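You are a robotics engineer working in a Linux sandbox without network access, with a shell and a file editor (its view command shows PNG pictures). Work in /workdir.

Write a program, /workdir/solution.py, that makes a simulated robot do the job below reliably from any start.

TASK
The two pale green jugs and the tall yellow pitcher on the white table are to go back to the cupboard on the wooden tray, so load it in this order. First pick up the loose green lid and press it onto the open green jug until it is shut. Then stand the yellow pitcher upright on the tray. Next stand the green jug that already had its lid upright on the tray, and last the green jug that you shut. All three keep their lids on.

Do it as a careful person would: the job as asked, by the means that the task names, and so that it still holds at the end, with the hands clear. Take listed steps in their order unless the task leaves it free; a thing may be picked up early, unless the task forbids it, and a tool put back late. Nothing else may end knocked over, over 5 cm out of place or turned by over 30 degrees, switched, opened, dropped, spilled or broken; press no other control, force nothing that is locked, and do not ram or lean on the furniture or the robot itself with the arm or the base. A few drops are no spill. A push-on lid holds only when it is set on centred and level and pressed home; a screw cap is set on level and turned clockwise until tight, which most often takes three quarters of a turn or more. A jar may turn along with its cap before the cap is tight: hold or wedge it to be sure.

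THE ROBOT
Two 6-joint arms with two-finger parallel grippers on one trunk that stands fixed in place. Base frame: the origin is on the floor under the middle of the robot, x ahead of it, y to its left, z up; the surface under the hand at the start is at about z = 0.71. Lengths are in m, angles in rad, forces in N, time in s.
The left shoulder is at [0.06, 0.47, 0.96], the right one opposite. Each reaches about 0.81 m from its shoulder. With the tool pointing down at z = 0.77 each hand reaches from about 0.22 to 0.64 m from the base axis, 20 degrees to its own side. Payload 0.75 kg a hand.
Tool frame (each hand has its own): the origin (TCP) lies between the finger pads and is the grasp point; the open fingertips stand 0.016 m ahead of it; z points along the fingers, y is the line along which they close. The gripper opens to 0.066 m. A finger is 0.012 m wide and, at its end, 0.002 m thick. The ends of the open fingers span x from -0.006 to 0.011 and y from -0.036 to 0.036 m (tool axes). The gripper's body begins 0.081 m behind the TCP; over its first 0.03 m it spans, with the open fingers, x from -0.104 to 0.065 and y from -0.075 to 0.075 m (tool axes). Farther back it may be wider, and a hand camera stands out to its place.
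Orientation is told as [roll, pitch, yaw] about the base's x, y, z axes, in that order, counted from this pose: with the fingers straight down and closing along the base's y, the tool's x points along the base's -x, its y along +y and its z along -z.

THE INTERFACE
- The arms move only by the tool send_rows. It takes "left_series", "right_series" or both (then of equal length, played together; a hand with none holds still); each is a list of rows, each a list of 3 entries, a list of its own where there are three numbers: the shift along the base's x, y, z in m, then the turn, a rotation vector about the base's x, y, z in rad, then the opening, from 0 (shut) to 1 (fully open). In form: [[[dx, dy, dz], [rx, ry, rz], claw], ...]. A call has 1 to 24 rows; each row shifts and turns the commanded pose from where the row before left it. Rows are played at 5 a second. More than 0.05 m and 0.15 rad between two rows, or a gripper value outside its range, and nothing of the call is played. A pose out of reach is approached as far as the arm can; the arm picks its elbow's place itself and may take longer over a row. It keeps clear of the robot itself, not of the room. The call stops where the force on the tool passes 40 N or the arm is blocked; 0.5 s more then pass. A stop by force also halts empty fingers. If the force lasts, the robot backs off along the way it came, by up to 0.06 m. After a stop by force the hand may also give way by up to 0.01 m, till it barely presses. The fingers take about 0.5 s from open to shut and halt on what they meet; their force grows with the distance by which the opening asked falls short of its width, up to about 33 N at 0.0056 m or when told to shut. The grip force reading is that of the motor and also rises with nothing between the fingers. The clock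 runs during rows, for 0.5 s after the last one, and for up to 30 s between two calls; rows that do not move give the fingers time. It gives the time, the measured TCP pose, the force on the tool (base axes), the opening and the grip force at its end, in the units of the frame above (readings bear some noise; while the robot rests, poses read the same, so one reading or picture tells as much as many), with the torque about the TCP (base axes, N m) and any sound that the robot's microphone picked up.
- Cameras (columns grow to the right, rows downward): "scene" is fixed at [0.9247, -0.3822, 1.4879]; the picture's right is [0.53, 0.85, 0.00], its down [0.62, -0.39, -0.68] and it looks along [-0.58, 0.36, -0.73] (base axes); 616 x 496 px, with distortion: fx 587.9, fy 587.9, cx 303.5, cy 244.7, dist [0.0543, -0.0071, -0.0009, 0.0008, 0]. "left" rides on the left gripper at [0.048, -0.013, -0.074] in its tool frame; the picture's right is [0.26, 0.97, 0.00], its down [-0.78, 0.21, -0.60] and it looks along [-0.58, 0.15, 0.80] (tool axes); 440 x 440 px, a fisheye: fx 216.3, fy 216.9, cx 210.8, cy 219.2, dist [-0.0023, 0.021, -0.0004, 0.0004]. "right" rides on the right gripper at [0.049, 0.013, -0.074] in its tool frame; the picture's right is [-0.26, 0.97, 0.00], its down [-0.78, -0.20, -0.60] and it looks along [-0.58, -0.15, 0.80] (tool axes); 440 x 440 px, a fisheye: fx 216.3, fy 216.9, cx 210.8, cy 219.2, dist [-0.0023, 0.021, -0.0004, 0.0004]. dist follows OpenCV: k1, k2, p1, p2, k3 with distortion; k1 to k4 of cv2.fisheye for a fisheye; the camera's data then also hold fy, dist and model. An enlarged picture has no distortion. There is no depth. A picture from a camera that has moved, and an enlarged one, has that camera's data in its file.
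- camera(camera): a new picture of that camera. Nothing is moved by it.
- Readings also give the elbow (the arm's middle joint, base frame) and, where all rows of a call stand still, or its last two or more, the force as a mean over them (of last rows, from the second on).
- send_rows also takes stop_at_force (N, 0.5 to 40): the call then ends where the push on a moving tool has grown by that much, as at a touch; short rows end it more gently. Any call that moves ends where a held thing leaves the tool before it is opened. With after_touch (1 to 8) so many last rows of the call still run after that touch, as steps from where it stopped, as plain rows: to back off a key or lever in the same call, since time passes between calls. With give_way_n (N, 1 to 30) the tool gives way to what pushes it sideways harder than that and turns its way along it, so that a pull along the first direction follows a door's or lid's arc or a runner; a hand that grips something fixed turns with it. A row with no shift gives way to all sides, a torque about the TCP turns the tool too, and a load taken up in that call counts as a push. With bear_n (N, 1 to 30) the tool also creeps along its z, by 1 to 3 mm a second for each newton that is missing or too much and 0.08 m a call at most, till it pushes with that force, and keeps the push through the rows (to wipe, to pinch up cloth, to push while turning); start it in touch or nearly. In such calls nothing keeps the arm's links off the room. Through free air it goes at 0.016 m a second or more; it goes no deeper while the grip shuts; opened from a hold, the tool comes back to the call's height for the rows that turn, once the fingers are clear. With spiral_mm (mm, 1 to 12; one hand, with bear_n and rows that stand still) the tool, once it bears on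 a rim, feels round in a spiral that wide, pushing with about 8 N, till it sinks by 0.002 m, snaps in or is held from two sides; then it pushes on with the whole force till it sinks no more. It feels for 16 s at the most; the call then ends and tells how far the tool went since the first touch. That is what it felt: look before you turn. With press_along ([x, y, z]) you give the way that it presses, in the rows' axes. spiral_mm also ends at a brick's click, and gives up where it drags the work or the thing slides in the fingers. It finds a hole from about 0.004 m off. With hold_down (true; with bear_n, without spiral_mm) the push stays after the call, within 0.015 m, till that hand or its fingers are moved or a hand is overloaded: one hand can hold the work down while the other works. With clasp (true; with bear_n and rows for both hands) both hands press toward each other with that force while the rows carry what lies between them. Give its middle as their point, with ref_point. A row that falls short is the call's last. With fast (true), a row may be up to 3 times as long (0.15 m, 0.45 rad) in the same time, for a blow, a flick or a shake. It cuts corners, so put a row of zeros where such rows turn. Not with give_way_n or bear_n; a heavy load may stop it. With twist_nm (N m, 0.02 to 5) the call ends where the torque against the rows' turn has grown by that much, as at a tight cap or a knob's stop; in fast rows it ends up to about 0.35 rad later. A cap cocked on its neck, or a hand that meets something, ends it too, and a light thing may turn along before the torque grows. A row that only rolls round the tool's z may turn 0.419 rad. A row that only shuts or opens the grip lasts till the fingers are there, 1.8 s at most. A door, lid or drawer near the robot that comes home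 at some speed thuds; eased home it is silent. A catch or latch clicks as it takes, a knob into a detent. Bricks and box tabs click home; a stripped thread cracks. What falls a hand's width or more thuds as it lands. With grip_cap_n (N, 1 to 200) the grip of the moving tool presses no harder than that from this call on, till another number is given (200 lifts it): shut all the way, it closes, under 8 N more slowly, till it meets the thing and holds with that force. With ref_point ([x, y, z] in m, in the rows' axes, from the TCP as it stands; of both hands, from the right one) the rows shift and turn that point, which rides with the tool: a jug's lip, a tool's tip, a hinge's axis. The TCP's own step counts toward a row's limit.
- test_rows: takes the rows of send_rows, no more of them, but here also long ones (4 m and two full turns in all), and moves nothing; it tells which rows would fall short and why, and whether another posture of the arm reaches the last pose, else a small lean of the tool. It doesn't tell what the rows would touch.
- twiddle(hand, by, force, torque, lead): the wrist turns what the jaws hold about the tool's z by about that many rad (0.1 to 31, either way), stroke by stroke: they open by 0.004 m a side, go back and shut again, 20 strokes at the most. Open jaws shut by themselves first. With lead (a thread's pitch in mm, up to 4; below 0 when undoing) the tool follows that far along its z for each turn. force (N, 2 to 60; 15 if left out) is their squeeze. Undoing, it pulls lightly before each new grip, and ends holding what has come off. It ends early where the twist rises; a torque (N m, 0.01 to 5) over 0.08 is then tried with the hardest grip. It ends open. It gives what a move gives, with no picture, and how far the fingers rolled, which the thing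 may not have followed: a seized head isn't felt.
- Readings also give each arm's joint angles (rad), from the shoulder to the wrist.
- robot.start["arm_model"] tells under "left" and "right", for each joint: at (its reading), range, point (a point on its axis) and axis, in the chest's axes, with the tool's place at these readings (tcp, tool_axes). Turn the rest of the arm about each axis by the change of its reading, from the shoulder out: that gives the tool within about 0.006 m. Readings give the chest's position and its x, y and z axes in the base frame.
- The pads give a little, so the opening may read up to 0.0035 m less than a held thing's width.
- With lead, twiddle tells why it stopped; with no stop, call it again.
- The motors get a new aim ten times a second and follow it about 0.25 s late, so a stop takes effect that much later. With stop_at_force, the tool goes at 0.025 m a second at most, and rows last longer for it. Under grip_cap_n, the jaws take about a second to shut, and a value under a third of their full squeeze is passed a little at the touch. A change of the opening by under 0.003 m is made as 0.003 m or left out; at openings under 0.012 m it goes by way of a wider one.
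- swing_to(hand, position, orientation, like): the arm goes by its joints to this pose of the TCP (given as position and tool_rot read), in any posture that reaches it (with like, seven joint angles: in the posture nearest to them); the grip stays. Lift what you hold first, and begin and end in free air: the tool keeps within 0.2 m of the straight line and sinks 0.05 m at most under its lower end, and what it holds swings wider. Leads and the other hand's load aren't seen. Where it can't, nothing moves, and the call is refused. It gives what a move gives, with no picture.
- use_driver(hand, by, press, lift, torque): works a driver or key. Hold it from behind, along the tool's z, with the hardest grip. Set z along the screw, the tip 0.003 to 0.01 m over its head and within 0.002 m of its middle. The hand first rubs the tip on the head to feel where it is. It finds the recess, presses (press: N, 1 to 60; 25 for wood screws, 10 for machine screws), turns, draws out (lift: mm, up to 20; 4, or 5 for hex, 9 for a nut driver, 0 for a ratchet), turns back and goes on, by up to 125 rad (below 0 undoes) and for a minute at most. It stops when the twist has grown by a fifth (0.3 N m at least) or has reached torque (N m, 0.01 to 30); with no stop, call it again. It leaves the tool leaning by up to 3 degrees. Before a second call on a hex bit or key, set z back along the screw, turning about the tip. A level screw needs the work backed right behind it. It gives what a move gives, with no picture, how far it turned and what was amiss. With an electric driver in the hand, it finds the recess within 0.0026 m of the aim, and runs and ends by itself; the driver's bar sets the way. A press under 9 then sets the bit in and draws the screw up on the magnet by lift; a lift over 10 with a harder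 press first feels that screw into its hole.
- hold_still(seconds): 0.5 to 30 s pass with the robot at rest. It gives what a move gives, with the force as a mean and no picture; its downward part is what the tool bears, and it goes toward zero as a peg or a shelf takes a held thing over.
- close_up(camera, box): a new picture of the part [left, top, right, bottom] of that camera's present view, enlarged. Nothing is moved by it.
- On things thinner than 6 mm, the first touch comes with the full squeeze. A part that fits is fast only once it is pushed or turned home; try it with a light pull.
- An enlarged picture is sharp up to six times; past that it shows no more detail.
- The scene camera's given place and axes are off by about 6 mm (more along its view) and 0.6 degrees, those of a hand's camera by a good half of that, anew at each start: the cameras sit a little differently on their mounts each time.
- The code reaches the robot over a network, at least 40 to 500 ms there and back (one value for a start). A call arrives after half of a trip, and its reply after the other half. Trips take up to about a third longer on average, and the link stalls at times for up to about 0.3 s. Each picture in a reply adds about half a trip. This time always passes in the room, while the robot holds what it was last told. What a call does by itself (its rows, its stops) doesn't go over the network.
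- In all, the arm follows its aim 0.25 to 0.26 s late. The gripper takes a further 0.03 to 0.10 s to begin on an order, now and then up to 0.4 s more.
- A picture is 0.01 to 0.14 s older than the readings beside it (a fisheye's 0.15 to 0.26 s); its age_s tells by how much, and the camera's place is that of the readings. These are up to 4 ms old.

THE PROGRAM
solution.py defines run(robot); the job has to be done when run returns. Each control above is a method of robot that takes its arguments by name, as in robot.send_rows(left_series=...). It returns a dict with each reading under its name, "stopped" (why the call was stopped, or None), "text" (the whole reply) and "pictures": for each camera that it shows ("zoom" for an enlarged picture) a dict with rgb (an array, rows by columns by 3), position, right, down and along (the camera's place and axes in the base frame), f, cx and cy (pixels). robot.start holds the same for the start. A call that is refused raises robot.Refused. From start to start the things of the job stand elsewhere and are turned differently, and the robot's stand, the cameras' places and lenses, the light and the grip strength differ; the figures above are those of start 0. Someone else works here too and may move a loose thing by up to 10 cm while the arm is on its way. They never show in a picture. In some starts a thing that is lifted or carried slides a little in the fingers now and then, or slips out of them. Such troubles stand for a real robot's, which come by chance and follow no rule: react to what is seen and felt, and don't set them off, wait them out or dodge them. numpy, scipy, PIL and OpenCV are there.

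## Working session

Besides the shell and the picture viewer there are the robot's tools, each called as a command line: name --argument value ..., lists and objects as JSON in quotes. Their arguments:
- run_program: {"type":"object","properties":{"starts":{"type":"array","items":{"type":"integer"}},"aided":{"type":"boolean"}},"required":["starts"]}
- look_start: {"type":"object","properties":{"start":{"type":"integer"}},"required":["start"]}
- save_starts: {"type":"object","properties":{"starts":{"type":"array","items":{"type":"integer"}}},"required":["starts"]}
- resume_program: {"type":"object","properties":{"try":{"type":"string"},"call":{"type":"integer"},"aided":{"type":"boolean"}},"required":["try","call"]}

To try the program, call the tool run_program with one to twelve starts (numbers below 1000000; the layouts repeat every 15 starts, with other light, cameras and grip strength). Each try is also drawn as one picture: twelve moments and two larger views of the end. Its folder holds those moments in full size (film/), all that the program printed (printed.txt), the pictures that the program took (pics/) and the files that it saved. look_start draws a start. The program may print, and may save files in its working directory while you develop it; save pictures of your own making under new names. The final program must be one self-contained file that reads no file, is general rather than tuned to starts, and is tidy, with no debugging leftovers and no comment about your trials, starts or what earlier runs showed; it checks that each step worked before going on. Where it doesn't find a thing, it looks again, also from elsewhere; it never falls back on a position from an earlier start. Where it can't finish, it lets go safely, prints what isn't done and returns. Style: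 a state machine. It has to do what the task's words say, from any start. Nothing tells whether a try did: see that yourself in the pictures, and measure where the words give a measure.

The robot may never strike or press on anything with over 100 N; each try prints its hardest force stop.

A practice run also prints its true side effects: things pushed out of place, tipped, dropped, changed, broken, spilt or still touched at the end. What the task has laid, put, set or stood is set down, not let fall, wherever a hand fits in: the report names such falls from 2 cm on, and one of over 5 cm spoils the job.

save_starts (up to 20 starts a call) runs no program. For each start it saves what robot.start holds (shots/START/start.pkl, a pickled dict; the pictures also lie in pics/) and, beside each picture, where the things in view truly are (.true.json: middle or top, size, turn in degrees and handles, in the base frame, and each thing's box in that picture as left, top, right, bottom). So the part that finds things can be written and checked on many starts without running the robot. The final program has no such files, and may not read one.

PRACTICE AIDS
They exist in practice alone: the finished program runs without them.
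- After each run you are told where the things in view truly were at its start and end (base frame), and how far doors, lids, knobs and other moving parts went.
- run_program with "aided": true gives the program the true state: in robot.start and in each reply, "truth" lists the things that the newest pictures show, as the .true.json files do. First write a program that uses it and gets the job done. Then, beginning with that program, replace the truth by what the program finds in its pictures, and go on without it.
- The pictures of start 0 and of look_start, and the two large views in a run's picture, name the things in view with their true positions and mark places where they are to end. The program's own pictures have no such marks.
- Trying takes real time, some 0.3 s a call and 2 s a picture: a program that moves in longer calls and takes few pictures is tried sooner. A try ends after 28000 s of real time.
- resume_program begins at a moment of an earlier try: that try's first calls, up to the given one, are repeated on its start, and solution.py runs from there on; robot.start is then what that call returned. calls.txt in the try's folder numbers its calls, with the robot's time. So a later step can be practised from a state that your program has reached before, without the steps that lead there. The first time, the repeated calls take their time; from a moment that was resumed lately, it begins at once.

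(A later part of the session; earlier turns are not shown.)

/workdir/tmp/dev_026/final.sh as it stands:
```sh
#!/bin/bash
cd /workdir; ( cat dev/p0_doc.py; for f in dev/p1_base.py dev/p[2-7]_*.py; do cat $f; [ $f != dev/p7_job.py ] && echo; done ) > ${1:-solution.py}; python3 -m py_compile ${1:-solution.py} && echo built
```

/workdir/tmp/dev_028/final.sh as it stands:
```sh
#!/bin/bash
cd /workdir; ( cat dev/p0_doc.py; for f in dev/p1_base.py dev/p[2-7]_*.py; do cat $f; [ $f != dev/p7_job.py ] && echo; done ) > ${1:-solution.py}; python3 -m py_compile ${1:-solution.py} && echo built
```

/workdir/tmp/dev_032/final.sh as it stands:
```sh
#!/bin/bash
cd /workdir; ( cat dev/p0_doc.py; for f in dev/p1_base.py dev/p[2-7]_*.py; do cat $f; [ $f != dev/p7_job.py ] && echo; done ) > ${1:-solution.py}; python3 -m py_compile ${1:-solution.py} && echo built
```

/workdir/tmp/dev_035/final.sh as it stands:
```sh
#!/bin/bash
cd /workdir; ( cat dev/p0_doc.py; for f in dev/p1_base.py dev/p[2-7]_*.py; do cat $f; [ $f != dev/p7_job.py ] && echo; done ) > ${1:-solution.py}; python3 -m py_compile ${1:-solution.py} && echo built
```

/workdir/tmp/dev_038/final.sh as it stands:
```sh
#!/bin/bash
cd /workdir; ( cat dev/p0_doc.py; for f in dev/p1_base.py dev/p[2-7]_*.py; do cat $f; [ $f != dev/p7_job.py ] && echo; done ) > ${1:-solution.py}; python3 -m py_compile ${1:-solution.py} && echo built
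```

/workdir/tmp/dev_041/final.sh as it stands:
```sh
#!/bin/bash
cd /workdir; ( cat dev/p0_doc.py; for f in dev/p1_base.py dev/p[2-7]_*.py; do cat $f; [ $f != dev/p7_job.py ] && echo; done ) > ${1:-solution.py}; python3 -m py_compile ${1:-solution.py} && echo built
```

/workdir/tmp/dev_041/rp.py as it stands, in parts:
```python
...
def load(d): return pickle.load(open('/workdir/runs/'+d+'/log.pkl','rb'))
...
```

```bash
cd /workdir; cp -r dev tmp/dev_045; dev/final.sh tmp/final_046.py; ls -d runs/0[1-4]*_start* | wc -l; grep -l -E "left the tool|not in the fingers|did not come up" runs/*/printed.txt runs/*/log.txt 2>/dev/null | while read f; do d=$(dirname $f); if ! grep -qs "INJECT.*slip" $d/log.txt; then echo "$f: $(grep -h -E 'left the tool|not in the fingers|did not come up' $f | head -2 | cut -c1-120)"; fi; done; cd dev; python3 - <<'E'
from rp import *
S,T=load('043_start3015')
for t in T:
    if 36<t['n']<44: print(t['n'],t['state'],t['t'],(t['tool']*1000).round(0),t['w'],t['heard'])
print([t for t in S[27]['truth'] if t['name']=='jug lid'])
E
```

```text
built
247
runs/027_start527269/printed.txt: insert: the right arm was stopped: stopped in row 13 (right hand): the held thing left the tool; the commanded pose is n
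runs/043_start3015/printed.txt: bring: the right arm was stopped: stopped in row 10 (right hand): the held thing left the tool; the commanded pose is no
runs/043_start3015/log.txt: bring: the right arm was stopped: stopped in row 10 (right hand): the held thing left the tool; the commanded pose is no
40 bring 61.3 [ 443. -109. 1012.] 0.0092 None
41 bring 64.3 [ 372. -173.  993.] 0.0 thud
42 bring 65.1 [ 372. -173.  993.] 0.0 None
43 recover 66.2 [ 372. -173.  993.] 0.034 None
[{'name': 'jug lid', 'centre': [0.344, 0.224, 0.882], 'size': [0.105, 0.105, 0.052], 'yaw': 164.0, 'tilt': 0, 'foot_top_z': [0.857, 0.908], 'handles': [[0.344, 0.224, 0.902]]}]
```

```bash
cd /workdir; dev/final.sh; cp solution.py tmp/final_046.py; diff tmp/final_039.py solution.py; awk 'length>120' solution.py; grep -n -i -E "truth|open\(|pickle|imwrite|debug|trial|start ?[0-9]" solution.py; sed -n 1,18p solution.py; python3 - <<'E'
import os,random
used={int(d.split('start')[1]) for d in os.listdir('runs') if 'start' in d}
random.seed(46); out=[]
for r in list(range(15))+[0,2,4,5,7,9,11,12,14]:
    while True:
        n=random.randrange(1000,66000)*15+r
        if n not in used: break
    out.append(n)
print(out[:12]); print(out[12:])
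E
```

```text
built
300c300,301
<         """Creeps on until the tool is within tolerance of where the joint angles goal put it."""
---
>         """Creeps on until the tool is within tolerance of where the joint angles goal put it, or rests on something."""
>         first_lag = self.lag
304c305
<             if max(norm(miss[:3]), 0.15 * norm(miss[3:])) < tolerance:
---
>             if max(norm(miss[:3]), 0.15 * norm(miss[3:])) < tolerance or self.strain(first_lag) > 0.02:
551a553,555
>             elif other.cue == 'rim' and name == 'lid':  # what has dipped into the jug shows no clear edge
>                 offsets = points - other_vertices.mean(0)
>                 own &= (offsets[:, 2] > 0.003) | (norm(offsets[:, :2]) > 0.06)
1307a1312,1314
> PIVOT = [0.001] * 3 + [0.03, 0.2, 0.03]  # the same for a lid that meets the rim: it tips about the fingers' line
> LID_HOVER = JUG_RIM + 0.012
> AIMS = 0.0015 * np.array([(0, 0), (0, 0), (0, 0), (1, 0), (-1, 0), (0, 1), (0, -1)])  # for the lid, try by try
1320a1328
>     CENTRE = 'centre'
1321a1330
>     WITHDRAW = 'withdraw'
1343a1353
>         self.landings = 0  # times the lid has landed on the rim
1479,1480c1489,1491
<     def lid_at(self, height, aside=(0, 0)):
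<         """The tool pose that holds the lid at a height over the open jug's foot."""
---
>     def lid_at(self, height):
>         """The tool pose that holds the lid level at a height over the open jug's foot."""
>         aside = AIMS[self.landings % len(AIMS)]
1482a1494,1499
>     def lid_is_level(self):
>         """Looks with the hand's camera whether the rim has tipped the lid in the fingers."""
>         self.world.loosen('lid', PIVOT)
>         seen = self.look(self.arm.side, trusted=set(NAMES) - {'lid'})
>         return 'lid' in seen and self.world.pose('lid').R[2, 2] > np.cos(0.055)
> 
1587c1604
<         self.origin, self.fumbles, self.link.sounds = hold @ self.grasp.grip, 0, ''
---
>         self.origin, self.fumbles, self.landings, self.link.sounds = hold @ self.grasp.grip, 0, 0, ''
1614c1631,1634
<         return State.INSERT if self.undisturbed('open jug', 0.015) else State.BRING
---
>         if not self.undisturbed('open jug', 0.015):
>             return State.BRING
>         self.glide(self.lid_at(0.21))
>         return State.CENTRE
1623a1644,1655
>     def centre(self):
>         """Centres the lid just over the mouth."""
>         for _ in range(3):
>             self.glide(self.lid_at(LID_HOVER), 0.001)
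>             if not self.undisturbed('open jug', 0.015, 0.2):
>                 self.glide(self.tool.shifted(0.035 * UP))
>                 return State.BRING
>             if norm((self.tool.p - self.lid_at(LID_HOVER).p)[:2]) < 0.0012:
>                 break
>         self.check_hold()
>         return State.INSERT
> 
1625,1640c1657,1675
<         """Centres the lid over the mouth and lowers it in. If it lands on the rim, it is raised and tried again."""
<         self.glide(self.lid_at(0.21))
<         for aside in 0.0015 * np.array([(0, 0), (0, 0), (1, 0), (-1, 0), (0, 1), (0, -1)]):
<             for _ in range(3):
<                 self.glide(self.lid_at(JUG_RIM + 0.012, aside), 0.001)
<                 if not self.undisturbed('open jug', 0.015, 0.2):
<                     self.glide(self.tool.shifted(0.035 * UP))
<                     return State.BRING
<                 if norm((self.tool.p - self.lid_at(0, aside).p)[:2]) < 0.0012:
<                     break
<             self.check_hold()
<             self.free_lag = self.arm.lag
<             if self.descend(self.lid_at(JUG_RIM, aside), JUG_RIM - LID_SEAT, 0.012) > 0.014:
<                 return State.PRESS
<             self.arm.relax(self.free_lag)
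<         raise Setback('the lid does not go into the jug')
---
>         """Dips the lid into the mouth. Only if it goes in freely and level is it lowered on, or it would jam."""
>         self.free_lag = self.arm.lag
>         entered = self.descend(self.lid_at(JUG_RIM), 0.008, 0.008) > 0.006 and self.lid_is_level()
>         seated = entered and self.descend(self.lid_at(JUG_RIM), JUG_RIM - LID_SEAT, 0.012) > 0.02
>         return State.PRESS if seated or 'snap' in self.link.sounds else State.WITHDRAW
> 
>     def withdraw(self):
>         """Looks how a lid that has landed on the rim lies in the fingers, and levels it as it raises it."""
>         self.landings += 1
>         self.arm.relax(self.free_lag)
>         self.check_hold()
>         self.world.loosen('lid', PIVOT)
>         self.observe('lid', 0.2)
>         self.glide(self.lid_at(LID_HOVER))
>         self.world.loosen('lid', SLIDE)
>         self.world.loosen('open jug', standing(0.002, 0))
>         if self.landings >= len(AIMS):
>             raise Setback('the lid does not go into the jug')
>         return State.CENTRE
1718c1753
<         self.glide(self.lid_at(JUG_RIM + 0.012), 0.002)
---
>         self.glide(self.lid_at(LID_HOVER), 0.002)
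"""Shuts the open jug with the loose lid, then stands the pitcher and both jugs on the tray.

The things are found by matching their outlines in the pictures of all three cameras. One filter keeps their
poses together with the errors of the arms and cameras, so that the hands go where the things are seen. The lid
is pinched by its rib; the vessels are carried by their handles, low and upright. Job is the state machine.
"""
from enum import Enum
from itertools import product

import cv2
import numpy as np
from scipy.spatial.transform import Rotation

TABLE_Z = 0.71
UP = np.array([0.0, 0.0, 1.0])
DOWN = np.diag([-1.0, 1.0, -1.0])


[888195, 90076, 408212, 54273, 593629, 591950, 860196, 887527, 239663, 638769, 521980, 164396]
[588837, 543913, 946139, 803790, 46637, 44869, 82775, 784867, 329664, 636446, 826107, 68534]
```

run_program --starts '[888195,90076,408212,54273,593629,591950,860196,887527,239663,638769,521980,164396]'

```text
start 888195: the program ran to its end; ended at 438 s after 251 calls; force stops 0; side effects: none; picture: runs/046_start888195/film.png
truly, at the start (base frame, m): jug middle [0.38, -0.235, 0.797], turned -90.0 degrees; pitcher middle [0.589, -0.225, 0.826], turned -90.0 degrees; jug middle [0.35, 0.243, 0.797], turned 164.0 degrees; jug lid middle [0.344, 0.224, 0.882], turned 164.0 degrees; pitcher lid middle [0.61, -0.225, 0.938], turned -90.0 degrees; jug lid middle [0.43, -0.005, 0.745], turned -90.0 degrees; wooden tray middle [0.49, -0.005, 0.741], turned 0.0 degrees
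truly, at the end (base frame, m): jug middle [0.354, -0.07, 0.806], turned -59.0 degrees; pitcher middle [0.589, -0.049, 0.835], turned -74.0 degrees; tray top [0.49, -0.005, 0.719], turned 0.0 degrees; jug middle [0.503, 0.06, 0.806], turned 111.0 degrees

start 90076: the program ran to its end; ended at 411 s after 262 calls; force stops 0; side effects: none; picture: runs/046_start90076/film.png
truly, at the start (base frame, m): jug middle [0.43, -0.374, 0.797], turned -90.0 degrees; pitcher middle [0.639, -0.364, 0.826], turned -90.0 degrees; tray top [0.54, -0.144, 0.719], turned 0.0 degrees; jug middle [0.402, 0.113, 0.797], turned 146.0 degrees; jug lid middle [0.391, 0.097, 0.882], turned 146.0 degrees; pitcher lid middle [0.66, -0.364, 0.938], turned -90.0 degrees; jug lid middle [0.48, -0.144, 0.745], turned -90.0 degrees; wooden tray middle [0.54, -0.144, 0.741], turned 0.0 degrees
truly, at the end (base frame, m): jug middle [0.404, -0.207, 0.806], turned -75.0 degrees; pitcher middle [0.62, -0.189, 0.835], turned -77.0 degrees; tray top [0.54, -0.144, 0.719], turned 0.0 degrees; jug middle [0.517, -0.066, 0.806], turned -179.0 degrees

start 408212: the program ran to its end; ended at 396 s after 256 calls; force stops 0; side effects: none; picture: runs/046_start408212/film.png
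truly, at the start (base frame, m): jug middle [0.338, -0.14, 0.797], turned -135.0 degrees; pitcher middle [0.493, -0.281, 0.826], turned -135.0 degrees; tray top [0.578, -0.055, 0.719], turned -45.0 degrees; jug middle [0.661, 0.242, 0.797], turned -34.0 degrees; pitcher lid middle [0.508, -0.295, 0.938], turned -135.0 degrees; jug lid middle [0.536, -0.013, 0.745], turned -135.0 degrees; wooden tray middle [0.578, -0.055, 0.741], turned -45.0 degrees
truly, at the end (base frame, m): jug middle [0.439, -0.004, 0.806], turned -117.0 degrees; pitcher middle [0.603, -0.157, 0.835], turned -76.0 degrees; tray top [0.578, -0.055, 0.719], turned -45.0 degrees; jug middle [0.597, -0.013, 0.806], turned -35.0 degrees

start 54273: the program ran to its end; ended at 393 s after 249 calls; force stops 0; side effects: none; picture: runs/046_start54273/film.png
truly, at the start (base frame, m): jug middle [0.43, -0.272, 0.797], turned -90.0 degrees; pitcher middle [0.639, -0.262, 0.826], turned -90.0 degrees; tray top [0.54, -0.042, 0.719], turned 0.0 degrees; jug middle [0.391, 0.214, 0.797], turned -105.0 degrees; jug lid middle [0.41, 0.209, 0.882], turned -105.0 degrees; jug lid middle [0.48, -0.042, 0.745], turned -90.0 degrees; pitcher lid middle [0.66, -0.262, 0.938], turned -90.0 degrees; wooden tray middle [0.54, -0.042, 0.741], turned 0.0 degrees
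truly, at the end (base frame, m): jug middle [0.403, -0.104, 0.806], turned -73.0 degrees; pitcher middle [0.621, -0.085, 0.835], turned -76.0 degrees; tray top [0.54, -0.042, 0.719], turned 0.0 degrees; jug middle [0.503, 0.027, 0.806], turned -104.0 degrees

start 593629: the program ran to its end; ended at 465 s after 263 calls; force stops 0; side effects: none; picture: runs/046_start593629/film.png
truly, at the start (base frame, m): jug middle [0.43, -0.328, 0.797], turned -90.0 degrees; pitcher middle [0.639, -0.318, 0.826], turned -90.0 degrees; tray top [0.54, -0.098, 0.719], turned 0.0 degrees; jug middle [0.402, 0.233, 0.797], turned -67.0 degrees; jug lid middle [0.42, 0.241, 0.882], turned -67.0 degrees; pitcher lid middle [0.66, -0.318, 0.938], turned -90.0 degrees; jug lid middle [0.48, -0.098, 0.745], turned -90.0 degrees; wooden tray middle [0.54, -0.098, 0.741], turned 0.0 degrees
truly, at the end (base frame, m): jug middle [0.405, -0.165, 0.806], turned -61.0 degrees; pitcher middle [0.622, -0.139, 0.835], turned -77.0 degrees; tray top [0.54, -0.098, 0.719], turned 0.0 degrees; jug middle [0.501, -0.04, 0.806], turned -80.0 degrees
reach: no clear way for the left arm

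start 591950: the program ran to its end; ended at 386 s after 251 calls; force stops 0; side effects: none; picture: runs/046_start591950/film.png
truly, at the start (base frame, m): jug middle [0.431, -0.39, 0.797], turned -90.0 degrees; pitcher middle [0.639, -0.38, 0.826], turned -90.0 degrees; tray top [0.54, -0.16, 0.719], turned 0.0 degrees; jug middle [0.422, 0.143, 0.797], turned 143.0 degrees; jug lid middle [0.41, 0.127, 0.882], turned 143.0 degrees; jug lid middle [0.48, -0.16, 0.745], turned -90.0 degrees; wooden tray middle [0.54, -0.16, 0.741], turned 0.0 degrees; pitcher lid middle [0.66, -0.38, 0.938], turned -90.0 degrees
truly, at the end (base frame, m): jug middle [0.404, -0.229, 0.806], turned -62.0 degrees; pitcher middle [0.64, -0.204, 0.835], turned -76.0 degrees; jug middle [0.534, -0.086, 0.806], turned 131.0 degrees; jug lid middle [0.421, -0.22, 0.891], turned -47.0 degrees

start 860196: the program ran to its end; ended at 410 s after 283 calls; force stops 0; side effects: none; picture: runs/046_start860196/film.png
truly, at the start (base frame, m): jug middle [0.38, -0.237, 0.797], turned -90.0 degrees; pitcher middle [0.589, -0.227, 0.826], turned -90.0 degrees; tray top [0.49, -0.007, 0.719], turned 0.0 degrees; jug middle [0.322, 0.268, 0.797], turned 114.0 degrees; jug lid middle [0.304, 0.26, 0.882], turned 114.0 degrees; pitcher lid middle [0.61, -0.227, 0.938], turned -90.0 degrees; jug lid middle [0.43, -0.007, 0.745], turned -90.0 degrees; wooden tray middle [0.49, -0.007, 0.741], turned 0.0 degrees
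truly, at the end (base frame, m): jug middle [0.351, -0.071, 0.806], turned -73.0 degrees; pitcher middle [0.568, -0.052, 0.835], turned -78.0 degrees; tray top [0.49, -0.007, 0.719], turned 0.0 degrees; jug middle [0.486, 0.062, 0.806], turned 113.0 degrees

start 887527: the program ran to its end; ended at 382 s after 259 calls; force stops 0; side effects: none; picture: runs/046_start887527/film.png
truly, at the start (base frame, m): jug middle [0.302, -0.095, 0.797], turned -135.0 degrees; pitcher middle [0.456, -0.235, 0.826], turned -135.0 degrees; tray top [0.542, -0.01, 0.719], turned -45.0 degrees; jug middle [0.611, 0.333, 0.797], turned 129.0 degrees; pitcher lid middle [0.471, -0.25, 0.938], turned -135.0 degrees; jug lid middle [0.596, 0.32, 0.882], turned 129.0 degrees; jug lid middle [0.499, 0.033, 0.745], turned -135.0 degrees; wooden tray middle [0.542, -0.01, 0.741], turned -45.0 degrees
truly, at the end (base frame, m): jug middle [0.403, 0.041, 0.806], turned -125.0 degrees; pitcher middle [0.568, -0.115, 0.835], turned -75.0 degrees; tray top [0.542, -0.01, 0.719], turned -45.0 degrees; jug middle [0.582, 0.055, 0.806], turned 123.0 degrees

start 239663: the program ran to its end; ended at 381 s after 263 calls; force stops 0; side effects: none; picture: runs/046_start239663/film.png
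truly, at the start (base frame, m): jug middle [0.43, -0.334, 0.797], turned -90.0 degrees; pitcher middle [0.639, -0.324, 0.826], turned -90.0 degrees; tray top [0.54, -0.104, 0.719], turned 0.0 degrees; jug middle [0.374, 0.235, 0.797], turned 159.0 degrees; jug lid middle [0.367, 0.217, 0.882], turned 159.0 degrees; pitcher lid middle [0.66, -0.324, 0.938], turned -90.0 degrees; jug lid middle [0.48, -0.104, 0.745], turned -90.0 degrees; wooden tray middle [0.54, -0.104, 0.741], turned 0.0 degrees
truly, at the end (base frame, m): jug middle [0.41, -0.172, 0.806], turned -61.0 degrees; pitcher middle [0.642, -0.15, 0.835], turned -75.0 degrees; tray top [0.54, -0.104, 0.719], turned 0.0 degrees; jug middle [0.538, -0.026, 0.806], turned 173.0 degrees

start 638769: the program ran to its end; ended at 373 s after 277 calls; force stops 0; side effects: none; picture: runs/046_start638769/film.png
truly, at the start (base frame, m): jug middle [0.431, -0.394, 0.797], turned -90.0 degrees; pitcher middle [0.639, -0.384, 0.826], turned -90.0 degrees; tray top [0.54, -0.164, 0.719], turned 0.0 degrees; jug middle [0.393, 0.135, 0.797], turned -132.0 degrees; jug lid middle [0.407, 0.122, 0.882], turned -132.0 degrees; pitcher lid middle [0.66, -0.384, 0.938], turned -90.0 degrees; jug lid middle [0.48, -0.164, 0.745], turned -90.0 degrees; wooden tray middle [0.54, -0.164, 0.741], turned 0.0 degrees
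truly, at the end (base frame, m): jug middle [0.405, -0.23, 0.806], turned -65.0 degrees; pitcher middle [0.622, -0.208, 0.835], turned -76.0 degrees; tray top [0.54, -0.164, 0.719], turned 0.0 degrees; jug middle [0.502, -0.102, 0.806], turned -93.0 degrees; jug lid middle [0.423, -0.222, 0.891], turned -51.0 degrees

start 521980: the program ran to its end; ended at 380 s after 245 calls; force stops 0; side effects: none; picture: runs/046_start521980/film.png
truly, at the start (base frame, m): jug middle [0.43, -0.303, 0.797], turned -90.0 degrees; pitcher middle [0.639, -0.293, 0.826], turned -90.0 degrees; tray top [0.54, -0.073, 0.719], turned 0.0 degrees; jug middle [0.386, 0.224, 0.797], turned -46.0 degrees; jug lid middle [0.4, 0.238, 0.882], turned -46.0 degrees; jug lid middle [0.48, -0.073, 0.745], turned -90.0 degrees; pitcher lid middle [0.66, -0.293, 0.938], turned -90.0 degrees; wooden tray middle [0.54, -0.073, 0.741], turned 0.0 degrees
truly, at the end (base frame, m): jug middle [0.404, -0.134, 0.806], turned -76.0 degrees; pitcher middle [0.64, -0.114, 0.835], turned -76.0 degrees; tray top [0.54, -0.073, 0.719], turned 0.0 degrees; jug middle [0.51, 0.002, 0.806], turned -153.0 degrees

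start 164396: the program ran to its end; ended at 354 s after 245 calls; force stops 0; side effects: none; picture: runs/046_start164396/film.png
truly, at the start (base frame, m): jug middle [0.296, -0.101, 0.797], turned -135.0 degrees; pitcher middle [0.45, -0.241, 0.826], turned -135.0 degrees; tray top [0.536, -0.016, 0.719], turned -45.0 degrees; jug middle [0.692, 0.332, 0.797], turned 111.0 degrees; pitcher lid middle [0.465, -0.256, 0.938], turned -135.0 degrees; jug lid middle [0.494, 0.027, 0.745], turned -135.0 degrees; wooden tray middle [0.536, -0.016, 0.741], turned -45.0 degrees; jug lid middle [0.674, 0.325, 0.882], turned 111.0 degrees
truly, at the end (base frame, m): jug middle [0.397, 0.039, 0.806], turned -125.0 degrees; pitcher middle [0.558, -0.119, 0.835], turned -75.0 degrees; tray top [0.536, -0.016, 0.719], turned -45.0 degrees; jug middle [0.584, 0.034, 0.806], turned 65.0 degrees
```

run_program --starts '[588837,543913,946139,803790,46637,44869,82775,784867,329664,636446,826107,68534]'

```text
start 588837: the program ran to its end; ended at 986 s after 535 calls; force stops 0; side effects: jug tipped; picture: runs/047_start588837/film.png
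truly, at the start (base frame, m): jug middle [0.431, -0.333, 0.797], turned -90.0 degrees; pitcher middle [0.639, -0.323, 0.826], turned -90.0 degrees; tray top [0.54, -0.103, 0.719], turned 0.0 degrees; jug middle [0.414, 0.158, 0.797], turned 8.0 degrees; jug lid middle [0.411, 0.177, 0.882], turned 8.0 degrees; jug lid middle [0.48, -0.103, 0.745], turned -90.0 degrees; pitcher lid middle [0.66, -0.323, 0.938], turned -90.0 degrees; wooden tray middle [0.54, -0.103, 0.741], turned 0.0 degrees
truly, at the end (base frame, m): jug middle [0.431, -0.334, 0.797], turned -89.0 degrees; pitcher middle [0.64, -0.15, 0.835], turned -72.0 degrees; tray top [0.54, -0.103, 0.719], turned 0.0 degrees; jug middle [0.554, -0.063, 0.759], turned -52.0 degrees; jug lid middle [0.45, -0.333, 0.882], turned -65.0 degrees
release: the lidded jug does not stand where it was left
survey: could not make out the lidded jug
survey: could not make out the lidded jug
survey: could not make out the lidded jug
Not done: stand the jug that had its lid on the tray
Not done: stand the jug that was open on the tray

start 543913: the program ran to its end; ended at 376 s after 240 calls; force stops 0; side effects: none; picture: runs/047_start543913/film.png
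truly, at the start (base frame, m): jug middle [0.431, -0.298, 0.797], turned -90.0 degrees; pitcher middle [0.639, -0.288, 0.826], turned -90.0 degrees; tray top [0.54, -0.068, 0.719], turned 0.0 degrees; jug middle [0.393, 0.232, 0.797], turned -127.0 degrees; jug lid middle [0.409, 0.22, 0.882], turned -127.0 degrees; jug lid middle [0.48, -0.068, 0.745], turned -90.0 degrees; pitcher lid middle [0.66, -0.288, 0.938], turned -90.0 degrees; wooden tray middle [0.54, -0.068, 0.741], turned 0.0 degrees
truly, at the end (base frame, m): jug middle [0.403, -0.137, 0.806], turned -60.0 degrees; pitcher middle [0.638, -0.093, 0.835], turned -74.0 degrees; tray top [0.54, -0.068, 0.719], turned 0.0 degrees; jug middle [0.501, -0.003, 0.806], turned -107.0 degrees

start 946139: the program ran to its end; ended at 380 s after 259 calls; force stops 0; side effects: none; picture: runs/047_start946139/film.png
truly, at the start (base frame, m): jug middle [0.381, -0.261, 0.797], turned -90.0 degrees; pitcher middle [0.589, -0.251, 0.826], turned -90.0 degrees; tray top [0.49, -0.031, 0.719], turned 0.0 degrees; jug middle [0.369, 0.238, 0.797], turned 46.0 degrees; jug lid middle [0.355, 0.252, 0.882], turned 46.0 degrees; pitcher lid middle [0.61, -0.251, 0.938], turned -90.0 degrees; jug lid middle [0.43, -0.031, 0.745], turned -90.0 degrees; wooden tray middle [0.49, -0.031, 0.741], turned 0.0 degrees
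truly, at the end (base frame, m): jug middle [0.355, -0.099, 0.806], turned -60.0 degrees; pitcher middle [0.572, -0.081, 0.835], turned -63.0 degrees; tray top [0.49, -0.031, 0.719], turned 0.0 degrees; jug middle [0.489, 0.033, 0.806], turned 102.0 degrees

start 803790: the program ran to its end; ended at 660 s after 353 calls; force stops 0; side effects: none; picture: runs/047_start803790/film.png
truly, at the start (base frame, m): jug middle [0.38, -0.235, 0.797], turned -90.0 degrees; pitcher middle [0.589, -0.225, 0.826], turned -90.0 degrees; tray top [0.49, -0.005, 0.719], turned 0.0 degrees; jug middle [0.35, 0.243, 0.797], turned 164.0 degrees; jug lid middle [0.344, 0.224, 0.882], turned 164.0 degrees; jug lid middle [0.43, -0.005, 0.745], turned -90.0 degrees; wooden tray middle [0.49, -0.005, 0.741], turned 0.0 degrees; pitcher lid middle [0.61, -0.225, 0.938], turned -90.0 degrees
truly, at the end (base frame, m): jug middle [0.381, -0.236, 0.797], turned -90.0 degrees; pitcher middle [0.589, -0.225, 0.826], turned -90.0 degrees; tray top [0.49, -0.005, 0.719], turned 0.0 degrees; jug middle [0.35, 0.243, 0.797], turned 164.0 degrees; jug lid middle [0.344, 0.224, 0.882], turned 164.0 degrees
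bring: the right arm was stopped: stopped in row 9 (right hand): the held thing left the tool; the commanded pose is now the measured one
survey: could not make out the lid
survey: could not make out the lid
survey: could not make out the lid
Not done: press the loose lid onto the open jug
Not done: stand the pitcher on the tray
Not done: stand the jug that had its lid on the tray
Not done: stand the jug that was open on the tray

start 46637: the program ran to its end; ended at 393 s after 262 calls; force stops 0; side effects: none; picture: runs/047_start46637/film.png
truly, at the start (base frame, m): jug middle [0.338, -0.14, 0.797], turned -135.0 degrees; pitcher middle [0.493, -0.281, 0.826], turned -135.0 degrees; tray top [0.578, -0.055, 0.719], turned -45.0 degrees; jug middle [0.661, 0.242, 0.797], turned -34.0 degrees; pitcher lid middle [0.508, -0.295, 0.938], turned -135.0 degrees; jug lid middle [0.536, -0.013, 0.745], turned -135.0 degrees; wooden tray middle [0.578, -0.055, 0.741], turned -45.0 degrees
truly, at the end (base frame, m): jug middle [0.439, -0.002, 0.806], turned -126.0 degrees; pitcher middle [0.601, -0.156, 0.835], turned -75.0 degrees; tray top [0.578, -0.055, 0.719], turned -45.0 degrees; jug middle [0.598, -0.01, 0.806], turned -33.0 degrees

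start 44869: the program ran to its end; ended at 379 s after 250 calls; force stops 0; side effects: none; picture: runs/047_start44869/film.png
truly, at the start (base frame, m): jug middle [0.43, -0.328, 0.797], turned -90.0 degrees; pitcher middle [0.639, -0.318, 0.826], turned -90.0 degrees; tray top [0.54, -0.098, 0.719], turned 0.0 degrees; jug middle [0.402, 0.233, 0.797], turned -67.0 degrees; jug lid middle [0.42, 0.241, 0.882], turned -67.0 degrees; jug lid middle [0.48, -0.098, 0.745], turned -90.0 degrees; wooden tray middle [0.54, -0.098, 0.741], turned 0.0 degrees; pitcher lid middle [0.66, -0.318, 0.938], turned -90.0 degrees
truly, at the end (base frame, m): jug middle [0.405, -0.166, 0.806], turned -60.0 degrees; pitcher middle [0.625, -0.139, 0.835], turned -78.0 degrees; tray top [0.54, -0.098, 0.719], turned 0.0 degrees; jug middle [0.5, -0.035, 0.806], turned -97.0 degrees

start 82775: the program ran to its end; ended at 356 s after 245 calls; force stops 0; side effects: none; picture: runs/047_start82775/film.png
truly, at the start (base frame, m): jug middle [0.43, -0.39, 0.797], turned -90.0 degrees; pitcher middle [0.639, -0.38, 0.826], turned -90.0 degrees; tray top [0.54, -0.16, 0.719], turned 0.0 degrees; jug middle [0.422, 0.142, 0.797], turned 143.0 degrees; jug lid middle [0.41, 0.127, 0.882], turned 143.0 degrees; pitcher lid middle [0.66, -0.38, 0.938], turned -90.0 degrees; jug lid middle [0.48, -0.16, 0.745], turned -90.0 degrees; wooden tray middle [0.54, -0.16, 0.741], turned 0.0 degrees
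truly, at the end (base frame, m): jug middle [0.407, -0.228, 0.806], turned -60.0 degrees; pitcher middle [0.627, -0.212, 0.835], turned -48.0 degrees; jug middle [0.535, -0.085, 0.806], turned 127.0 degrees; jug lid middle [0.424, -0.218, 0.891], turned -46.0 degrees

start 784867: the program ran to its end; ended at 362 s after 251 calls; force stops 0; side effects: none; picture: runs/047_start784867/film.png
truly, at the start (base frame, m): jug middle [0.302, -0.095, 0.797], turned -135.0 degrees; pitcher middle [0.456, -0.235, 0.826], turned -135.0 degrees; tray top [0.542, -0.01, 0.719], turned -45.0 degrees; jug middle [0.611, 0.333, 0.797], turned 129.0 degrees; pitcher lid middle [0.471, -0.25, 0.938], turned -135.0 degrees; jug lid middle [0.499, 0.033, 0.745], turned -135.0 degrees; jug lid middle [0.596, 0.32, 0.882], turned 129.0 degrees; wooden tray middle [0.542, -0.01, 0.741], turned -45.0 degrees
truly, at the end (base frame, m): jug middle [0.403, 0.046, 0.806], turned -124.0 degrees; pitcher middle [0.568, -0.113, 0.835], turned -75.0 degrees; tray top [0.542, -0.01, 0.719], turned -45.0 degrees; jug middle [0.582, 0.062, 0.806], turned 127.0 degrees

start 329664: the program ran to its end; ended at 460 s after 268 calls; force stops 0; side effects: none; picture: runs/047_start329664/film.png
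truly, at the start (base frame, m): jug middle [0.431, -0.394, 0.797], turned -90.0 degrees; pitcher middle [0.639, -0.384, 0.826], turned -90.0 degrees; tray top [0.54, -0.164, 0.719], turned 0.0 degrees; jug middle [0.393, 0.135, 0.797], turned -132.0 degrees; jug lid middle [0.407, 0.122, 0.882], turned -132.0 degrees; jug lid middle [0.48, -0.164, 0.745], turned -90.0 degrees; pitcher lid middle [0.66, -0.384, 0.938], turned -90.0 degrees; wooden tray middle [0.54, -0.164, 0.741], turned 0.0 degrees
truly, at the end (base frame, m): jug middle [0.408, -0.228, 0.806], turned -75.0 degrees; pitcher middle [0.626, -0.216, 0.835], turned -49.0 degrees; tray top [0.54, -0.164, 0.719], turned 0.0 degrees; jug middle [0.503, -0.104, 0.806], turned -85.0 degrees; jug lid middle [0.427, -0.223, 0.891], turned -58.0 degrees

start 636446: the program ran to its end; ended at 470 s after 262 calls; force stops 0; side effects: none; picture: runs/047_start636446/film.png
truly, at the start (base frame, m): jug middle [0.296, -0.101, 0.797], turned -135.0 degrees; pitcher middle [0.45, -0.241, 0.826], turned -135.0 degrees; tray top [0.536, -0.016, 0.719], turned -45.0 degrees; jug middle [0.692, 0.332, 0.797], turned 111.0 degrees; pitcher lid middle [0.465, -0.256, 0.938], turned -135.0 degrees; jug lid middle [0.494, 0.027, 0.745], turned -135.0 degrees; wooden tray middle [0.536, -0.016, 0.741], turned -45.0 degrees; jug lid middle [0.674, 0.325, 0.882], turned 111.0 degrees
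truly, at the end (base frame, m): jug middle [0.398, 0.038, 0.806], turned -123.0 degrees; pitcher middle [0.561, -0.12, 0.835], turned -74.0 degrees; tray top [0.536, -0.016, 0.719], turned -45.0 degrees; jug middle [0.583, 0.035, 0.806], turned 67.0 degrees

start 826107: the program ran to its end; ended at 336 s after 250 calls; force stops 0; side effects: none; picture: runs/047_start826107/film.png
truly, at the start (base frame, m): jug middle [0.43, -0.333, 0.797], turned -90.0 degrees; pitcher middle [0.639, -0.323, 0.826], turned -90.0 degrees; tray top [0.54, -0.103, 0.719], turned 0.0 degrees; jug middle [0.414, 0.158, 0.797], turned 8.0 degrees; jug lid middle [0.411, 0.177, 0.882], turned 8.0 degrees; pitcher lid middle [0.66, -0.323, 0.938], turned -90.0 degrees; jug lid middle [0.48, -0.103, 0.745], turned -90.0 degrees; wooden tray middle [0.54, -0.103, 0.741], turned 0.0 degrees
truly, at the end (base frame, m): jug middle [0.402, -0.171, 0.806], turned -60.0 degrees; pitcher middle [0.639, -0.147, 0.835], turned -77.0 degrees; tray top [0.54, -0.103, 0.719], turned 0.0 degrees; jug middle [0.533, -0.054, 0.806], turned -10.0 degrees

start 68534: the program ran to its end; ended at 416 s after 321 calls; force stops 0; side effects: none; picture: runs/047_start68534/film.png
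truly, at the start (base frame, m): jug middle [0.381, -0.261, 0.797], turned -90.0 degrees; pitcher middle [0.589, -0.251, 0.826], turned -90.0 degrees; tray top [0.49, -0.031, 0.719], turned 0.0 degrees; jug middle [0.369, 0.238, 0.797], turned 46.0 degrees; jug lid middle [0.355, 0.252, 0.882], turned 46.0 degrees; jug lid middle [0.43, -0.031, 0.745], turned -90.0 degrees; pitcher lid middle [0.61, -0.251, 0.938], turned -90.0 degrees; wooden tray middle [0.49, -0.031, 0.741], turned 0.0 degrees
truly, at the end (base frame, m): jug middle [0.355, -0.094, 0.806], turned -75.0 degrees; pitcher middle [0.573, -0.084, 0.835], turned -63.0 degrees; tray top [0.49, -0.031, 0.719], turned 0.0 degrees; jug middle [0.484, 0.033, 0.806], turned 104.0 degrees
```

```bash
cd /workdir; cmp solution.py tmp/final_046.py && echo same; sed -n 30,50p runs/047_start803790/calls.txt | tr '\n' ';'; echo; sed -n 34,46p runs/043_start3015/calls.txt | tr '\n' ';'; echo; sed -n 1,135p dev/p6_plan.py
```

```text
same
30 46.6 s send_rows;31 47.4 s send_rows;32 48.3 s send_rows;33 48.4 s camera;34 49.0 s close_up;35 49.6 s camera;36 51.9 s send_rows;37 53.6 s send_rows;38 54.8 s send_rows;39 56.8 s send_rows;40 56.8 s camera;41 57.4 s close_up;42 57.9 s camera;43 63.1 s send_rows;44 65.9 s send_rows;45 66.7 s swing_to;46 67.8 s send_rows;47 70.2 s send_rows;48 70.3 s camera;49 71.2 s close_up;50 72.3 s camera;
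34 51.8 s send_rows;35 53.0 s send_rows;36 55.0 s send_rows;37 55.0 s camera;38 55.5 s close_up;39 56.1 s camera;40 61.3 s send_rows;41 64.3 s send_rows;42 65.1 s swing_to;43 66.2 s send_rows;44 68.6 s send_rows;45 68.7 s camera;46 69.7 s close_up;

# ---------------------------------------------------------------- planning
# Obstacles are upright solids: a rectangle rounded off by a radius that changes with height.
# Rows: x, y, half length, half width, radius below, radius above, bottom, top. A handle comes last.

JUG_SOLIDS = [(0, 0, 0, 0, 0.041, 0.054, 0, 0.184), (0, 0, 0, 0, 0.018, 0.018, 0.18, 0.2),
              (-0.05, 0, 0, 0, 0.002, 0.01, 0.15, 0.174), (0.074, 0, 0.024, 0.011, 0, 0, 0.057, 0.169)]
SOLIDS = {
    'tray': [(0, s * 0.132, 0.2, 0.008, 0, 0, 0, 0.045) for s in (-1, 1)]
    + [(s * 0.192, 0, 0.008, 0.14, 0, 0, 0, 0.062) for s in (-1, 1)],
    'lid': [(0, 0, 0, 0, 0.052, 0.052, 0, 0.038), (0, 0, 0, 0, 0.018, 0.018, 0, 0.052)],
    'open jug': JUG_SOLIDS[:1] + JUG_SOLIDS[2:],
    'shut jug': JUG_SOLIDS,
    'pitcher': [(0, 0, 0, 0, 0.055, 0.069, 0, 0.242), (0, 0, 0, 0, 0.032, 0.032, 0.24, 0.256),
                (-0.065, 0, 0, 0, 0.002, 0.013, 0.19, 0.233), (0.09, 0, 0.029, 0.011, 0, 0, 0.05, 0.224)],
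}
TABLE = (0, 0, 2, 2, 0, 0, 0, TABLE_Z)
BOARD = (-0.05, 0, 0.25, 0.62, 0, 0, 0, 0.845)  # the robot's own board and mast
MAST = (-0.15, 0, 0, 0, 0.08, 0.08, 0, 2)
UNEXPLORED = (0.6, 0, 0.4, 0.8, 0, 0, 0, 0.96)  # the space in which a vessel may stand that is not found yet
HANDLE_GRIPS = {'pitcher': (0.112, 0.183, 0.05), 'shut jug': (0.093, 0.128, 0.0)}  # radius, height, slant of the bar
RIB_HEIGHTS = {'lid': 0.0465, 'shut jug': LID_SEAT + 0.0465, 'pitcher': 0.2505}
GRIP_OPENING = 0.034
APPROACH = 0.075
SKEWS = (0, -0.2, 0.2, -0.4, 0.4, -0.55, 0.55)


def placed_solids(rows, pose=Pose()):
    rows = np.array(rows, float)
    centres = Pose(pose.p, rot_z(pose.yaw))(rows[:, :3] * [1, 1, 0])
    return np.c_[centres[:, :2], rows[:, 2:6], rows[:, 6:] + pose.p[2], np.full(len(rows), pose.yaw)]


def gaps_to(solids, points, radii):
    """The distance of a set of balls from each of the solids."""
    x, y, half_x, half_y, r_low, r_high, low, high, yaw = solids.T.astype(np.float32)
    px, py, pz = np.moveaxis(points.astype(np.float32), -1, 0)[..., None]
    u = np.abs((px - x) * np.cos(yaw) + (py - y) * np.sin(yaw)) - half_x
    v = np.abs((py - y) * np.cos(yaw) - (px - x) * np.sin(yaw)) - half_y
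    across = np.sqrt(np.maximum(u, 0) ** 2 + np.maximum(v, 0) ** 2) \
        - r_low - (r_high - r_low) * np.clip((pz - low) / (high - low), 0, 1)
    above = np.maximum(low - pz, pz - high)
    distance = np.where((across > 0) & (above > 0), np.sqrt(across ** 2 + above ** 2), np.maximum(across, above))
    return (distance - np.reshape(radii, (-1, 1))).min(-2)


def skin(shape):
    """Points on the surface of a thing, in its own frame."""
    points = []
    for x, _, half_x, half_y, r_low, r_high, low, high in SOLIDS[shape]:
        levels = np.linspace(0, 1, int((high - low) / 0.06) + 2)
        if half_x:
            points.append(slab(half_y, *((x + half_x, low + (high - low) * t) for t in levels)))
        else:
            rings = [(r_low + (r_high - r_low) * t, low + (high - low) * t) for t in levels]
            points.append(lathe(*rings, count=16 if r_high > 0.04 else 2) + [x, 0, 0])
    return np.vstack(points)


def comfort(q):
    """How well a joint path keeps off limits, full stretch and a straight wrist: 1 is best, -inf is unfit."""
    margins = np.stack([(np.minimum(q - JOINT_LOW, JOINT_HIGH - q).min(-1) - 0.06) / 0.2,
                        (np.abs(q[..., 4]) - 0.25) / 0.4, (q[..., 2] - ELBOW_SKEW - 0.25) / 0.5]).min((0, -1))
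    smooth = np.abs(np.diff(q, axis=-2)).max((-1, -2), initial=0) < 0.7
    stretch = np.maximum(STRETCHED - q[..., 2].min(-1), 0)
    return np.where(smooth & (margins > 0), np.minimum(margins, 1) - 12 * stretch, -np.inf)


def roominess(gap):
    """The worth of a clearance; too little is unfit."""
    return np.where(gap > 0.005, -(np.maximum(0.03 - gap, 0) / 0.015) ** 2, -np.inf)


def best_of(hopes, loss):
    """The index and value of the best hope after its loss (0 or less), which is costly and so worked out lazily."""
    order = np.argsort(-hopes)
    best = None, -np.inf
    for first in range(0, min(len(order), 1600), 40):
        batch = order[first:first + 40]
        batch = batch[hopes[batch] > best[1] + 0.2]
        if not len(batch):
            break
        values = hopes[batch] + loss(batch)
        if values.max() > best[1]:
            best = batch[np.argmax(values)], values.max()
    return best


def backed_off(tool, distance):
    return tool.shifted(-tool.R[..., 2] * np.asarray(distance)[..., None])


def pinch(shape, heading, lean):
    """The tool's pose, in a thing's frame, that pinches the rib of its lid."""
    R = pointing(heading, lean)
    return Pose(RIB_HEIGHTS[shape] * UP - R @ [0.003, 0, 0.010], R)


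class Grasp:
    """A way to take a thing with one arm and bend of its wrist.

    hold is the tool's pose in the thing's frame as the fingers arrive; grip is the thing's pose in the tool frame
    once they have shut and squared it up."""

    def __init__(self, name, side, bend, hold, grip, value):
        self.name, self.side, self.bend, self.hold, self.grip, self.value = name, side, bend, hold, grip, value


class Planner:
    def __init__(self, world):
        self.world = world
        self.random = np.random.default_rng(0)
        self.failed_grasps = set()
        self.ribs = {'lid': 0.0, 'lidded jug': -0.15, 'open jug': 0.0, 'pitcher': 1.13}  # each rib's yaw on its thing

    def obstacles(self, side, skip=(), no_handle=None):
        solids = [placed_solids([BOARD, MAST, (*shoulder(OTHER[side])[:2], 0, 0, 0.25, 0.25, 0.85, 1.4),
                                 (*shoulder(side)[:2], 0, 0, 0.08, 0.08, 0, 1.0)])]
        if any(name not in self.world.things for name in VESSELS):
            solids.append(placed_solids([UNEXPLORED]))
        for name, thing in self.world.things.items():
            rows = SOLIDS[thing.shape]
            if not thing.turn_known and name != 'lid':
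                reach = rows[-1][0] + rows[-1][2]
                rows = rows + [(0, 0, 0, 0, reach, reach, *rows[-1][6:])]
            if name not in skip and not thing.carrier:
                solids.append(placed_solids(rows[:-1] if name == no_handle else rows, self.world.pose(name)))
                if thing.stray:
                    solids.append(solids[-1] + thing.stray * np.array([0, 0, 0, 0, 1, 1, 0, 0, 0]))
        return np.vstack(solids)

    @staticmethod
    def gaps(side, q, solids, opening, load=None):
        """The arm's clearance from each solid, the table and itself; a load is given as points in the tool frame."""
        centres, radii = arm_balls(side, q, opening)
```

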